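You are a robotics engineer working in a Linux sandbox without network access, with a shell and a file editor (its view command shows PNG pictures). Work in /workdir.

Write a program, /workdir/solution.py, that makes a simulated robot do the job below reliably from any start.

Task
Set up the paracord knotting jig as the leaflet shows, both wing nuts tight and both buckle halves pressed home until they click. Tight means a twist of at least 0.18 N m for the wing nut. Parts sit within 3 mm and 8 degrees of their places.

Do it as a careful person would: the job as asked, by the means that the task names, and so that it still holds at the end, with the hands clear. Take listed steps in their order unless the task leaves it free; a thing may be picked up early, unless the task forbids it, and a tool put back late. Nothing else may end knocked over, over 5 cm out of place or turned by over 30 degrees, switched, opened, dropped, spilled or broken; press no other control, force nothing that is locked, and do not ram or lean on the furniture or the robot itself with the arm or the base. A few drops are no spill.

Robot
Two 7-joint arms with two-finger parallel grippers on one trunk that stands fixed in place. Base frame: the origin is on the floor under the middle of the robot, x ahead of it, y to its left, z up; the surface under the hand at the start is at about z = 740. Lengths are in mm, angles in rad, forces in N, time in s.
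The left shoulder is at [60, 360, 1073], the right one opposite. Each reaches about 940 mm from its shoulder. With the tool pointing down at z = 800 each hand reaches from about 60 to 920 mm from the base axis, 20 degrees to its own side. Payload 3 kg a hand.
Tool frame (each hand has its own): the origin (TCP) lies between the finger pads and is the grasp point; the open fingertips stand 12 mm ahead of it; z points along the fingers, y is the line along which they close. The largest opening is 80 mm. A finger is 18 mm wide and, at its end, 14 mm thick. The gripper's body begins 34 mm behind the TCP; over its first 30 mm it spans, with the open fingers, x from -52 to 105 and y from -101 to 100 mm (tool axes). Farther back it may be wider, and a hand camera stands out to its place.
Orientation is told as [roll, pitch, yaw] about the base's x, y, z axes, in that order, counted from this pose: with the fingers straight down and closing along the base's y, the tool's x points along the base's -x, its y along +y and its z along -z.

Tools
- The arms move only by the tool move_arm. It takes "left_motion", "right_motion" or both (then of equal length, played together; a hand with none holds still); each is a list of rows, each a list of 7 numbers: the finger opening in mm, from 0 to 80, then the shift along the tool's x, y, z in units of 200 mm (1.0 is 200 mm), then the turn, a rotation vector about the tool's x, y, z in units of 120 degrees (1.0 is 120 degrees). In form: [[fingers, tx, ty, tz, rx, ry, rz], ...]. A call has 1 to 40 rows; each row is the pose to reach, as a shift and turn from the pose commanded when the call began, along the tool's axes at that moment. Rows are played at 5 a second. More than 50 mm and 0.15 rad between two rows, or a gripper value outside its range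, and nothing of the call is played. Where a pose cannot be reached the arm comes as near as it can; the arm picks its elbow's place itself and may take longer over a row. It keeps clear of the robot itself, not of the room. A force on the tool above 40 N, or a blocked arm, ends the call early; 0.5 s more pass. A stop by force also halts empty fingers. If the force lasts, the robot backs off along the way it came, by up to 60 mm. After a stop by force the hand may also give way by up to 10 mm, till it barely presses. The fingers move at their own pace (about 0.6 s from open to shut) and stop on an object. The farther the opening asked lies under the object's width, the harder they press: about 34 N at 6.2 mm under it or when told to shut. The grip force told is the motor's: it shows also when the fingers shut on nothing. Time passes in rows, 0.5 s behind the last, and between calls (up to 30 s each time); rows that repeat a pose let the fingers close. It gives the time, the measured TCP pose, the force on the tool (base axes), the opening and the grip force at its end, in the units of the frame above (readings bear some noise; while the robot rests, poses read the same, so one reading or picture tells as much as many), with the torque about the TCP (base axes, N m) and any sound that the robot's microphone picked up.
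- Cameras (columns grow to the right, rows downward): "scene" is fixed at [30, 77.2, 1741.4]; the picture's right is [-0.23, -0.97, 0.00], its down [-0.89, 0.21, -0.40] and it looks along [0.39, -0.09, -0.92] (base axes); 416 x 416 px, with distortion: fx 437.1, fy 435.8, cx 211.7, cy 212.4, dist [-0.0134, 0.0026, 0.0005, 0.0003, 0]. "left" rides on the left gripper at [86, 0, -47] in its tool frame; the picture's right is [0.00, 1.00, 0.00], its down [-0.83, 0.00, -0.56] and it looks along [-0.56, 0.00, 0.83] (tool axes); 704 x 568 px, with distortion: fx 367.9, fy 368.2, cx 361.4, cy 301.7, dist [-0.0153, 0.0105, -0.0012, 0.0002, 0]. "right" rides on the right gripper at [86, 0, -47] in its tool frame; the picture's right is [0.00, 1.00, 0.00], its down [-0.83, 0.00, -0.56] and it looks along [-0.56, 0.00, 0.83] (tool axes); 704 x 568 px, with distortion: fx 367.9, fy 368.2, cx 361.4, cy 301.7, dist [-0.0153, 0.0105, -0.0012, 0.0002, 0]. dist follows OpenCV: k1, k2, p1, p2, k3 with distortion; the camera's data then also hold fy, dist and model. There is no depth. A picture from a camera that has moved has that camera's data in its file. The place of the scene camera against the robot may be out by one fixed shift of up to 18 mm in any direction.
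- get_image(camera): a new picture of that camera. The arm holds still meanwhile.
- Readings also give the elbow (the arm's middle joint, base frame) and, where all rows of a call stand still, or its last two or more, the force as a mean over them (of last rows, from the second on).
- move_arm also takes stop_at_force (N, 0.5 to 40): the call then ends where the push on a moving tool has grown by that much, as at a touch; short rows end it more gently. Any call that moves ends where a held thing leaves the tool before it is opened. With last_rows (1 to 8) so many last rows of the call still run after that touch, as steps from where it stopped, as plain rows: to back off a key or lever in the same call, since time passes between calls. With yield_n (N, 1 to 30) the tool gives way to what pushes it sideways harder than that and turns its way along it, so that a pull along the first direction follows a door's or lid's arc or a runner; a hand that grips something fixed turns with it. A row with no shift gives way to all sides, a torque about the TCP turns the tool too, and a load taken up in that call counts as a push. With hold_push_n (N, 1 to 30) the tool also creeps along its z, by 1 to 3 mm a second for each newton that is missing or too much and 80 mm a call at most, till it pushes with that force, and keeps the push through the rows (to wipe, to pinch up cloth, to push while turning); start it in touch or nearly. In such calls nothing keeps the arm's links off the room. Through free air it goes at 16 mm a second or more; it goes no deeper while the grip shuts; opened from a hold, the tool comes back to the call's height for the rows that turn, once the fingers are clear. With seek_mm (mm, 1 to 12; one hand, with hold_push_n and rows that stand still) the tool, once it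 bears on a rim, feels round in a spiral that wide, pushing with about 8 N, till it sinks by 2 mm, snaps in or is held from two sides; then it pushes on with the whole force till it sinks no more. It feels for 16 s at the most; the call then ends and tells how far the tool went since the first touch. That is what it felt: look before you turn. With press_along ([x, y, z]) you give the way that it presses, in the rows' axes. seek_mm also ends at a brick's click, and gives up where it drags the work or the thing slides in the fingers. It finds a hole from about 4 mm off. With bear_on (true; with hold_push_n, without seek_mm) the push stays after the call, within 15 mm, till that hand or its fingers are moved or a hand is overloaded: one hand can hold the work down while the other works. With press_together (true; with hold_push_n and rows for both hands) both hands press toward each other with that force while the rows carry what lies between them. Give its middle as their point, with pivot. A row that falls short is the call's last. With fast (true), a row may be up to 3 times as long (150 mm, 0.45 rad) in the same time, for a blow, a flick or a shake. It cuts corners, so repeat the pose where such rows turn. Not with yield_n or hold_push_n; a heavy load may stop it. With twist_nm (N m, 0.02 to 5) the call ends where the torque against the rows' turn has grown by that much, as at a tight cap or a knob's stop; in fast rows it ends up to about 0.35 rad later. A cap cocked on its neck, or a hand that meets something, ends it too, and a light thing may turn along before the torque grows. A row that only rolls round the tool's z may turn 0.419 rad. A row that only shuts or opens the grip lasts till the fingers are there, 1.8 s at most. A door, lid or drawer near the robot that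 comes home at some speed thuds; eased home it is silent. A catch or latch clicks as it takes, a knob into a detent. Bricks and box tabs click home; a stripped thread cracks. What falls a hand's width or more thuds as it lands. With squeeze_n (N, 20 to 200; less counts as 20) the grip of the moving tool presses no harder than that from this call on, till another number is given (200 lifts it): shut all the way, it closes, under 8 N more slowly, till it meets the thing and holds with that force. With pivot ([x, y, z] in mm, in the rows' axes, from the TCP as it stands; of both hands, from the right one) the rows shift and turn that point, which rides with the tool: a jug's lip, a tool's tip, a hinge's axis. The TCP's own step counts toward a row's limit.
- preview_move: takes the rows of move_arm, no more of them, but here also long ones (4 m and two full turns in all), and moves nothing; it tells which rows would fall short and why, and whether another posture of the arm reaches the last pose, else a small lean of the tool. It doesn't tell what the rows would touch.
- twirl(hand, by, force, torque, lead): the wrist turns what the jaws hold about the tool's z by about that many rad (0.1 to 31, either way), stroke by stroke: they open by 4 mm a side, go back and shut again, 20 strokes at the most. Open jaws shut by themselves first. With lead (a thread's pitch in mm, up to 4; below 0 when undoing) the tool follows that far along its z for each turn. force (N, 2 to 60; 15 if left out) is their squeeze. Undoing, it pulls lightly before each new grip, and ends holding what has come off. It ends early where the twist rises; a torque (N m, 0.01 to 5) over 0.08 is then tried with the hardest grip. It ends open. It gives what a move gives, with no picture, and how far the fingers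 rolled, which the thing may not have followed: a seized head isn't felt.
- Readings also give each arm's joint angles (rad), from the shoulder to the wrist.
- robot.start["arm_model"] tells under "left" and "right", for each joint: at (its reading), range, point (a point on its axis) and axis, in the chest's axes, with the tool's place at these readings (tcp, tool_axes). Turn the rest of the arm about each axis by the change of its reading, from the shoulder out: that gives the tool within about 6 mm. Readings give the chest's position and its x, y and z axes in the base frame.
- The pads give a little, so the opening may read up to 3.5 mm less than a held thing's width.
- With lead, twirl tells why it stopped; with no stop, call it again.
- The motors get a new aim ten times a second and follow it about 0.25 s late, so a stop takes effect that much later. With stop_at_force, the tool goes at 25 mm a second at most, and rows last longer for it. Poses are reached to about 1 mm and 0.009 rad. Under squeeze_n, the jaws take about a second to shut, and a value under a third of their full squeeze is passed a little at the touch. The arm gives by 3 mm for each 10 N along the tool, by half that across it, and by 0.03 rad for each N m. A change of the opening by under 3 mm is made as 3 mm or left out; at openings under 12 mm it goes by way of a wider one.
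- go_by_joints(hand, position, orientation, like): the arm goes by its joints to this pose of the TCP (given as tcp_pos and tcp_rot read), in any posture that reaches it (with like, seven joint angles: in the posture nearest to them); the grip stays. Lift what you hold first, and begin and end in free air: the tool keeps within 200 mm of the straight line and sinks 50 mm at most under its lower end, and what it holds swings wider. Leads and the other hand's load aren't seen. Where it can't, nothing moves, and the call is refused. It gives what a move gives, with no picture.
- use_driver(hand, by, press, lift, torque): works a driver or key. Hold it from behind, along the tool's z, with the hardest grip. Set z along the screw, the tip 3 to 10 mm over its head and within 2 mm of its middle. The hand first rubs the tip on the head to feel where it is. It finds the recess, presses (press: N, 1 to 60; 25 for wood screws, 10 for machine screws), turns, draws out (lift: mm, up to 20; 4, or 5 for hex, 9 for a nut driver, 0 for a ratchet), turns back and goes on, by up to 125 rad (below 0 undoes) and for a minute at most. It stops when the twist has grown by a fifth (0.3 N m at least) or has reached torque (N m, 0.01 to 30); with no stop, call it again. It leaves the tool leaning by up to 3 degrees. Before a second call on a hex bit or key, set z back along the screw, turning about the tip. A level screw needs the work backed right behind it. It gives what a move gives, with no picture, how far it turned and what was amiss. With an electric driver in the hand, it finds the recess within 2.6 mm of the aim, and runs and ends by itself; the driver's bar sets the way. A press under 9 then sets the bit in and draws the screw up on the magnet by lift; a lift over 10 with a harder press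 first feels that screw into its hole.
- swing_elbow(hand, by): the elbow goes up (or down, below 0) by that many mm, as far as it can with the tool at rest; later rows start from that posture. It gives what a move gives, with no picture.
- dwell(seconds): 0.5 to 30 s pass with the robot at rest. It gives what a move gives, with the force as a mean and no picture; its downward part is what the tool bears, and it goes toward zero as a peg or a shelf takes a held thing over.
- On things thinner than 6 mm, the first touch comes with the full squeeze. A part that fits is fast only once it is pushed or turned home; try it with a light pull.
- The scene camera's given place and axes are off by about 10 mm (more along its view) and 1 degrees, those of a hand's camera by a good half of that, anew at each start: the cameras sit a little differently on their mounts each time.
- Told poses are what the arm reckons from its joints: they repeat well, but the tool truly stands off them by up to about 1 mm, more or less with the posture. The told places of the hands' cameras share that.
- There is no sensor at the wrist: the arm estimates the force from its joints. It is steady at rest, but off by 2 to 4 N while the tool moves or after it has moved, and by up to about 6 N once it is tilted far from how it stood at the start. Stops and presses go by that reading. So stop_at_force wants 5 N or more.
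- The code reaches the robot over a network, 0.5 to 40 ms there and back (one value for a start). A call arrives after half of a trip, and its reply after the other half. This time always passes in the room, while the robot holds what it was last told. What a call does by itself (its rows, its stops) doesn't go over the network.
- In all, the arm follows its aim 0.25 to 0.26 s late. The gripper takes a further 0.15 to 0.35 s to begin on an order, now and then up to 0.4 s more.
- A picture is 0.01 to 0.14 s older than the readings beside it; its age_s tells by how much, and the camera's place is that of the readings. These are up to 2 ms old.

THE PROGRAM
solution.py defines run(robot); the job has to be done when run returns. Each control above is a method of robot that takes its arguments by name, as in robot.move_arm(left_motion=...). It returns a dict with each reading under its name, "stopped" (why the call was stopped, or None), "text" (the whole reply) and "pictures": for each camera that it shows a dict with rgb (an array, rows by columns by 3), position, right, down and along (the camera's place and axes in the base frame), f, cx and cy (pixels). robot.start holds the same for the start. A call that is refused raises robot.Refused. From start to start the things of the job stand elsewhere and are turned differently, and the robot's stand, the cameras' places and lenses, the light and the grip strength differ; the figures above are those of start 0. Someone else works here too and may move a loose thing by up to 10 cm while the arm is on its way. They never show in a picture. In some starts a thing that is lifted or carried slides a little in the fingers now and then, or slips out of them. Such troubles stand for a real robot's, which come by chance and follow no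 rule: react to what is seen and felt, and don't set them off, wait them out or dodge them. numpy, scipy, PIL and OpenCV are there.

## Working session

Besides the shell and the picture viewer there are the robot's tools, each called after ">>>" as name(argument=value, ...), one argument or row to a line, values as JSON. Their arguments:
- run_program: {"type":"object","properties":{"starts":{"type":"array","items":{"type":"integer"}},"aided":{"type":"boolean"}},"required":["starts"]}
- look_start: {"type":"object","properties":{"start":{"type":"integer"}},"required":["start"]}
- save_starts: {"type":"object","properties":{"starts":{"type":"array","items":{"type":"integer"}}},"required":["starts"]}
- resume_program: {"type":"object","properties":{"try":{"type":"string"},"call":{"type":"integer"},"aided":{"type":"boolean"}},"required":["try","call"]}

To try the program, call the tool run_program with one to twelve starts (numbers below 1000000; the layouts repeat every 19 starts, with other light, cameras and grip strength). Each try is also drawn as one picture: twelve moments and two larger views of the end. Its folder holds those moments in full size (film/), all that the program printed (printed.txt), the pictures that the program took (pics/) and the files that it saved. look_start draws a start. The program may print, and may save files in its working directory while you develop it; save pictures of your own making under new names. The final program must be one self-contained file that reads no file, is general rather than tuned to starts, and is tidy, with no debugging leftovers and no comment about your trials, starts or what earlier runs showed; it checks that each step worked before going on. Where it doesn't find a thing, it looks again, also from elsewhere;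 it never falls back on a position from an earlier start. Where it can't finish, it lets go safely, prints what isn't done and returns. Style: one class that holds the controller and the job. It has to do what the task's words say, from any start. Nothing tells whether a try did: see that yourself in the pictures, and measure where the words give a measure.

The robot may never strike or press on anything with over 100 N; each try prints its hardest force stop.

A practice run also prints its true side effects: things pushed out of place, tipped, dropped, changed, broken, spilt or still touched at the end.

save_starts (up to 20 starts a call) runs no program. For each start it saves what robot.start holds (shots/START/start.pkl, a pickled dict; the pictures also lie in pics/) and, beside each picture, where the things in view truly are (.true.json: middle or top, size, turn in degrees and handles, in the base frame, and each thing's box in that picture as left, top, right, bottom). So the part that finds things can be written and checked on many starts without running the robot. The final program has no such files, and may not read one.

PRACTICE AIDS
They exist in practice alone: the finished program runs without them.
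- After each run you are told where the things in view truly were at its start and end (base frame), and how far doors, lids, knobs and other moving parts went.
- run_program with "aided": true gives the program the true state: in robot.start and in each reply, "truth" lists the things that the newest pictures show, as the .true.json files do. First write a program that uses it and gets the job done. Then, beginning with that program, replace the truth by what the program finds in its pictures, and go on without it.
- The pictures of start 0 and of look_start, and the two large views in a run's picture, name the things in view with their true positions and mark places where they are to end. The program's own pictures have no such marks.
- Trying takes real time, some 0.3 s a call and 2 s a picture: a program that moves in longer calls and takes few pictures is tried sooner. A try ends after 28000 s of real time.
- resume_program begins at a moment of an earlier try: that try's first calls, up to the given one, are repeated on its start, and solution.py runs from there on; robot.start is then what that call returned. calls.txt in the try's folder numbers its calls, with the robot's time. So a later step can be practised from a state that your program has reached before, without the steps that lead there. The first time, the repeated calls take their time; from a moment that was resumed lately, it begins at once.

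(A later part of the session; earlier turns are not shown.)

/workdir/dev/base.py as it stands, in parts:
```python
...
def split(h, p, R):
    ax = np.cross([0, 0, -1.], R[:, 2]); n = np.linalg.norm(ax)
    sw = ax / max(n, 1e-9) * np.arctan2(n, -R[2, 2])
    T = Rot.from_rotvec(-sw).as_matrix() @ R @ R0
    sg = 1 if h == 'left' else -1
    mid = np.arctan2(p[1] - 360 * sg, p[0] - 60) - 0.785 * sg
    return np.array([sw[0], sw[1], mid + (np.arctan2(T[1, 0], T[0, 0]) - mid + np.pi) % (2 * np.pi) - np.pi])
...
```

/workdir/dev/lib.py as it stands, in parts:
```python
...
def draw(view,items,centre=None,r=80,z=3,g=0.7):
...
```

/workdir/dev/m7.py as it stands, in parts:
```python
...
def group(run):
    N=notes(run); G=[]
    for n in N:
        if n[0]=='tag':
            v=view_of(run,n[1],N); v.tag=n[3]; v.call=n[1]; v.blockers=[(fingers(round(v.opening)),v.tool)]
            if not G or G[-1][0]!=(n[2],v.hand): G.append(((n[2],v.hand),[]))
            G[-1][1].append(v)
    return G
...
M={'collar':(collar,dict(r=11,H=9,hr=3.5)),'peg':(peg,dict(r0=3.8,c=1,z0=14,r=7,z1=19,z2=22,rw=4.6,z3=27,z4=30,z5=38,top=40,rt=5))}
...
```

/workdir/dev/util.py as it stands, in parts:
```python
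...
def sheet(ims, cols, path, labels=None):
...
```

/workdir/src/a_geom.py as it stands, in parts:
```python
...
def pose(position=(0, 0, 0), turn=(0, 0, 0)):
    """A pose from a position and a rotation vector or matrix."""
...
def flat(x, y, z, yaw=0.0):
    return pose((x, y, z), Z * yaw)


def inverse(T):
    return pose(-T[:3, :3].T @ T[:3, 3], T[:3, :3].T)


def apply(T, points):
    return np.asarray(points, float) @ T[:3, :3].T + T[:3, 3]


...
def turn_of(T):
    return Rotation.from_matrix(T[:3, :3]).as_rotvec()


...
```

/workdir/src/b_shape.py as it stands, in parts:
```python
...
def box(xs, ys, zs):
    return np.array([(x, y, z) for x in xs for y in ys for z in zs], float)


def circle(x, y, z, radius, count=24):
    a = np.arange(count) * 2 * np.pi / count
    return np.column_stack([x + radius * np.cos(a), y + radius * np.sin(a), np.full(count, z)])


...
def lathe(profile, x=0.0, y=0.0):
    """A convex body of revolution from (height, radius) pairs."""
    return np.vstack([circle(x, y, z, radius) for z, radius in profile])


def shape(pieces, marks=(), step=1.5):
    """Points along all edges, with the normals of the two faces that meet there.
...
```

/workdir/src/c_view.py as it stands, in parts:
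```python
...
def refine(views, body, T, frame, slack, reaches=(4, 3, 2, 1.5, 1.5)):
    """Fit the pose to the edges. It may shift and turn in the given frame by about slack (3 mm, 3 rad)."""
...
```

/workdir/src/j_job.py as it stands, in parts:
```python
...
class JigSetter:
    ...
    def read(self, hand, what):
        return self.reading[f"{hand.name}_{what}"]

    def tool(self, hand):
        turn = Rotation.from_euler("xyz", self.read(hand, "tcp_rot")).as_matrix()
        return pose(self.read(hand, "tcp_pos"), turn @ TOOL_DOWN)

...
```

View /workdir/dev/v/a.png

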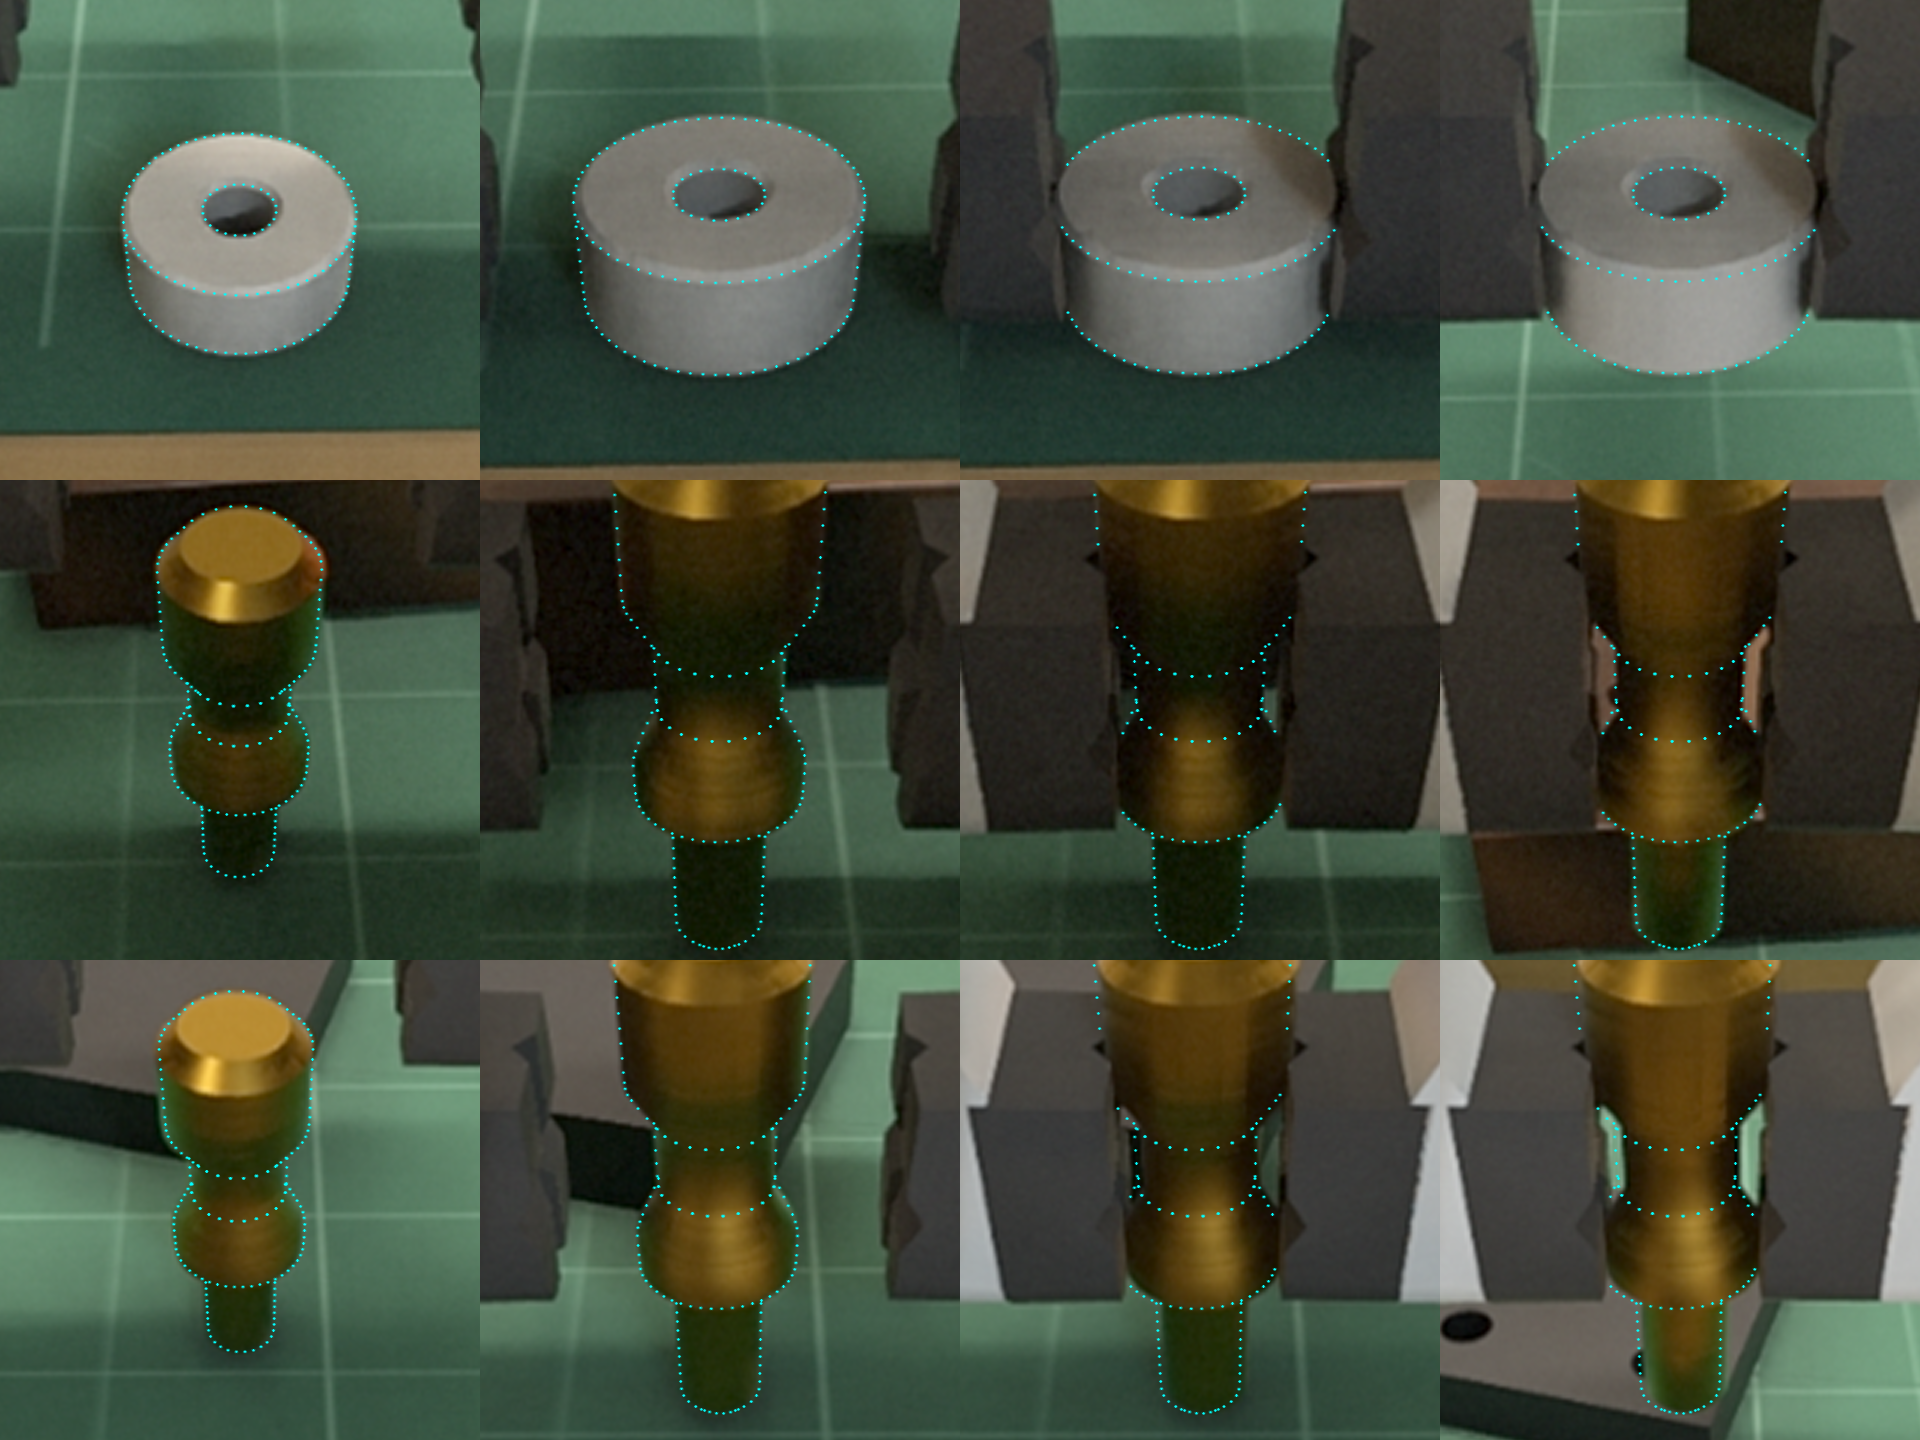

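```bash
cd /workdir && export OMP_NUM_THREADS=1 OPENBLAS_NUM_THREADS=1 && cat > dev/m8.py <<'E'
exec(open('/workdir/dev/m7.py').read().split("if __name__")[0])
def collar(P): return shape([lathe([(0,P['r']-P['c']),(P['c'],P['r']),(P['H']-P['c'],P['r']),(P['H'],P['r']-P['c'])])],[circle(0,0,P['H']-.3,P['hr'])],1)
def rod(P): return shape([lathe([(0,P['r']-P['c']),(P['c'],P['r']),(P['z1'],P['r'])]),lathe([(P['z1'],P['rt']),(P['z2'],P['rt']),(P['top'],P['re'])])],[],1)
def fid(P): return shape([lathe([(0,P['r']-P['c']),(P['c'],P['r']),(P['z1'],P['r']),(P['top'],P['re'])])],[],1)
def ball(P): return shape([lathe([(P['r']*(1-np.cos(a)),P['r']*np.sin(a)+1e-3) for a in np.linspace(0,np.pi,13)])],[],1)
M.update(collar=(collar,dict(r=11,H=9,c=.8,hr=3.5)),rod=(rod,dict(r=5,c=1,z1=83,rt=3,z2=93.5,top=95,re=1.8)),fid=(fid,dict(r=2.75,c=.6,z1=66,top=79,re=.7)),ball=(ball,dict(r=14.4)))
ims=[]
for (name,hand),vs in group('014')+group('016'):
    f,P=M[name]; op=[v for v in vs if v.tag=='open']; t=op[-1].tool[:3,3]; z=745. if name in('rod','fid') else 740.
    if z>741:
        for v in vs: v.blockers.append((shape([box((0,999),(-999,999),(700,760))],step=500),np.eye(4)))
    P=dict(P,x=t[0],y=t[1]); sh=[u for u in vs if u.tag=='shut']
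    Tf=lambda P,v:(v.tool@inverse(sh[0].tool) if v.tag=='held' else np.eye(4))@flat(P['x'],P['y'],z)
    use=[v for v in vs if v.tag=='open' or v.tag=='held' and name!='peg']
    build=lambda P:[(v,b,Tf(P,v)) for b in [f(P)] for v in use]
    P=icp(P,['x','y'],build,(7,5,3),quiet=True)
    print(name,hand,end=' '); P=icp(P,list(P),build,(5,3,2,2,1.5),prior={k:1.5 for k in P})
    b=f(P)
    if z>741:
      for v in vs:
        T0=Tf(P,v); F=pose(T0[:3,3],v.tool[:3,:3]); T=refine([v],b,T0,F,[3,3,0,0,0,0]); U=refine([v],b,T0,F,[3,3,0,0.03,0.03,0])
        print('  ',v.call,v.tag,'h %.0f'%(v.tool[2,3]-740),'shift in tool axes',(inverse(F)@T)[:3,3],'| free',(inverse(F)@U)[:3,3],np.degrees(turn_of(inverse(T0)@U)),'in tool',(inverse(v.tool)@T)[:3,3])
        if v.tag in('held') or v is op[-1] or v is op[1] or v is op[3]: ims.append(draw(v,[(b,T0)],apply(T0,b.points.mean(0)+Z*12),r=150,z=2.4)[:,150:-150])
sheet(ims,4,'dev/v/a.png')
E
python dev/m8.py
```

```text
Traceback (most recent call last):
  File "/workdir/dev/m8.py", line 1, in <module>
    exec(open('/workdir/dev/m7.py').read().split("if __name__")[0])
    ~~~~^^^^^^^^^^^^^^^^^^^^^^^^^^^^^^^^^^^^^^^^^^^^^^^^^^^^^^^^^^^
  File "<string>", line 1
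    exec(open('/workdir/dev/see.py').read().split("
                                                  ^
SyntaxError: unterminated string literal (detected at line 1)
```

View /workdir/dev/v/a.png

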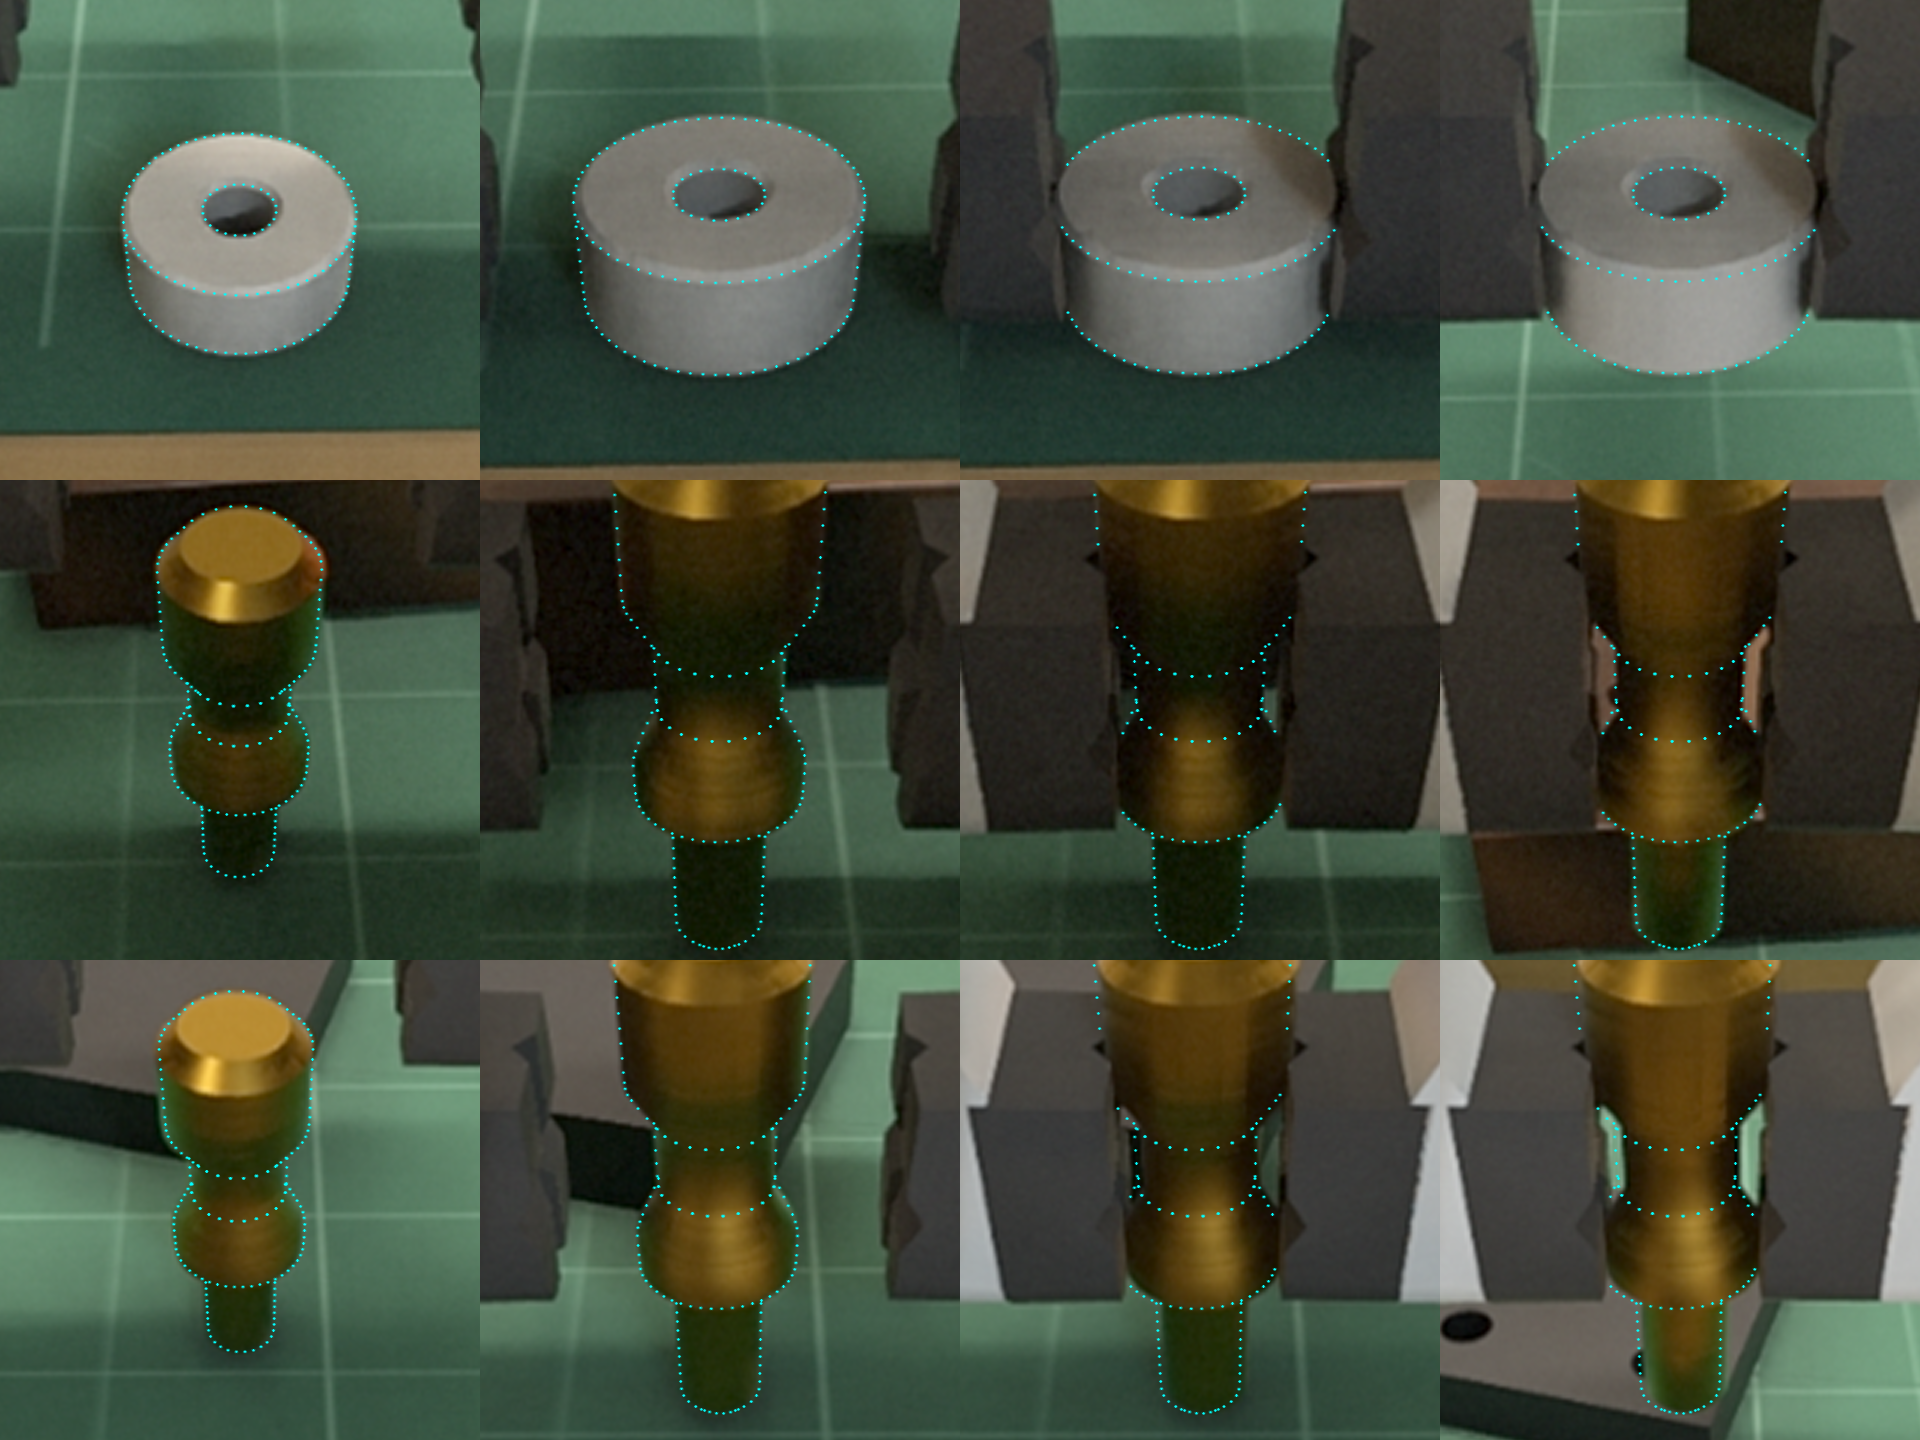

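```bash
cd /workdir && export OMP_NUM_THREADS=1 OPENBLAS_NUM_THREADS=1 && sed -i '1s/.*/exec(open("dev\/m7.py").read().rsplit("\\nif __name__",1)[0])/' dev/m8.py && python dev/m8.py && python -c "
import cv2; im=cv2.imread('dev/v/a.png'); print(im.shape)"
```

```text
collar left rms 0.289 trust 0.62 r=11.05±0.03 H=9.70±0.07 c=1.00±0.07 hr=3.50±1.50 x=332.65±0.04 y=57.15±0.03
peg left rms 0.415 trust 0.38 r0=3.89±0.06 c=1.74±0.18 z0=15.15±0.09 r=6.86±0.03 z1=17.64±0.26 z2=22.32±0.11 rw=4.77±0.05 z3=26.90±0.13 z4=30.51±0.18 z5=38.46±0.11 top=40.70±0.29 rt=4.95±0.35 x=365.59±0.03 y=291.01±0.02
peg right rms 0.378 trust 0.43 r0=3.84±0.06 c=1.53±0.13 z0=15.20±0.08 r=6.86±0.03 z1=17.91±0.25 z2=22.30±0.14 rw=4.80±0.05 z3=27.61±0.12 z4=30.41±0.14 z5=38.69±0.10 top=40.69±0.35 rt=4.91±0.47 x=345.70±0.03 y=-115.48±0.02
ball right rms 0.265 trust 0.7 r=14.22±0.05 x=353.56±0.10 y=-338.10±0.07
fid right rms 0.367 trust 0.48 r=2.89±0.02 c=1.75±0.45 z1=65.89±0.45 top=79.67±0.16 re=0.86±0.07 x=645.27±0.03 y=-345.33±0.02
   150 open h 132 shift in tool axes [-0.14  0.03  0.  ] | free [-0.61  0.36  0.  ] [ 0.32 -0.4  -0.  ] in tool [  0.68  -1.24 126.6 ]
   152 open h 96 shift in tool axes [-0.22 -0.17 -0.  ] | free [-0.54 -0.21 -0.  ] [-0.04 -0.26  0.  ] in tool [ 0.3  -0.61 91.3 ]
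   154 open h 132 shift in tool axes [0.19 0.02 0.  ] | free [-0.38  0.25  0.  ] [0.49 0.08 0.  ] in tool [  0.92   0.71 126.5 ]
   156 open h 96 shift in tool axes [-0.    0.03  0.  ] | free [-0.28  0.04  0.  ] [ 0.22 -0.08  0.  ] in tool [ 1.32  0.89 91.4 ]
   158 open h 131 shift in tool axes [-0.15 -0.14  0.  ] | free [-0.68 -0.02  0.  ] [-0.28 -0.34  0.  ] in tool [  0.13  -1.2  126.31]
   160 open h 96 shift in tool axes [-0.04  0.09 -0.  ] | free [ 0.34  0.11 -0.  ] [ 0.26  0.14 -0.  ] in tool [-0.28 -1.03 91.31]
   166 open h 61 shift in tool axes [1.18 0.01 0.  ] | free [ 0.84 -0.08  0.  ] [-0.1  -0.52 -0.  ] in tool [ 1.27 -0.94 56.3 ]
   169 shut h 61 shift in tool axes [2.3  0.62 0.  ] | free [-2.24  1.35  0.  ] [0.68 0.25 0.  ] in tool [ 2.39 -0.33 56.3 ]
   172 held h 114 shift in tool axes [-0.58  0.86  0.  ] | free [-0.6   1.02  0.  ] [ 0.41 -0.62 -0.  ] in tool [-0.49 -0.09 56.3 ]
rod left rms 0.34 trust 0.44 r=4.95±0.02 c=2.24±0.34 z1=82.68±0.05 rt=2.97±0.03 z2=94.03±0.16 top=95.39±0.46 re=1.86±0.48 x=589.13±0.02 y=259.76±0.02
   177 open h 152 shift in tool axes [ 0.06  0.11 -0.  ] | free [-0.55  0.22 -0.  ] [-0.23 -0.35 -0.  ] in tool [  1.09   0.53 146.6 ]
   179 open h 117 shift in tool axes [0.22 0.16 0.  ] | free [-0.61  0.11  0.  ] [-0.42 -0.35 -0.  ] in tool [  1.44   0.8  111.7 ]
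   181 open h 152 shift in tool axes [-0.03 -0.04  0.  ] | free [-0.17 -0.23  0.  ] [-0.04  0.19  0.  ] in tool [  0.42  -1.05 146.9 ]
   183 open h 117 shift in tool axes [ 0.05  0.03 -0.  ] | free [ 0.1  -0.08  0.  ] [0.06 0.09 0.  ] in tool [  0.78  -0.93 111.9 ]
   185 open h 151 shift in tool axes [0.28 0.08 0.  ] | free [-0.3   0.11  0.  ] [ 0.24 -0.31  0.  ] in tool [  0.15   1.37 146.1 ]
   187 open h 117 shift in tool axes [-0.07 -0.03  0.  ] | free [ 0.16 -0.09  0.  ] [-0.12  0.1  -0.  ] in tool [ -0.17   1.02 112.1 ]
   193 open h 81 shift in tool axes [-0.15 -0.06  0.  ] | free [-0.41 -0.05  0.  ] [-0.12 -0.13 -0.  ] in tool [ 1.15  0.81 76.1 ]
   196 shut h 81 shift in tool axes [-0.13 -0.68  0.  ] | free [-0.74 -0.28 -0.  ] [ 0.01 -0.57  0.  ] in tool [ 1.18  0.18 76.1 ]
   199 held h 134 shift in tool axes [-0.05 -0.66  0.  ] | free [ 0.01 -0.41  0.  ] [ 0.28 -0.15  0.  ] in tool [ 1.25  0.2  76.1 ]
(1440, 1680, 3)
```

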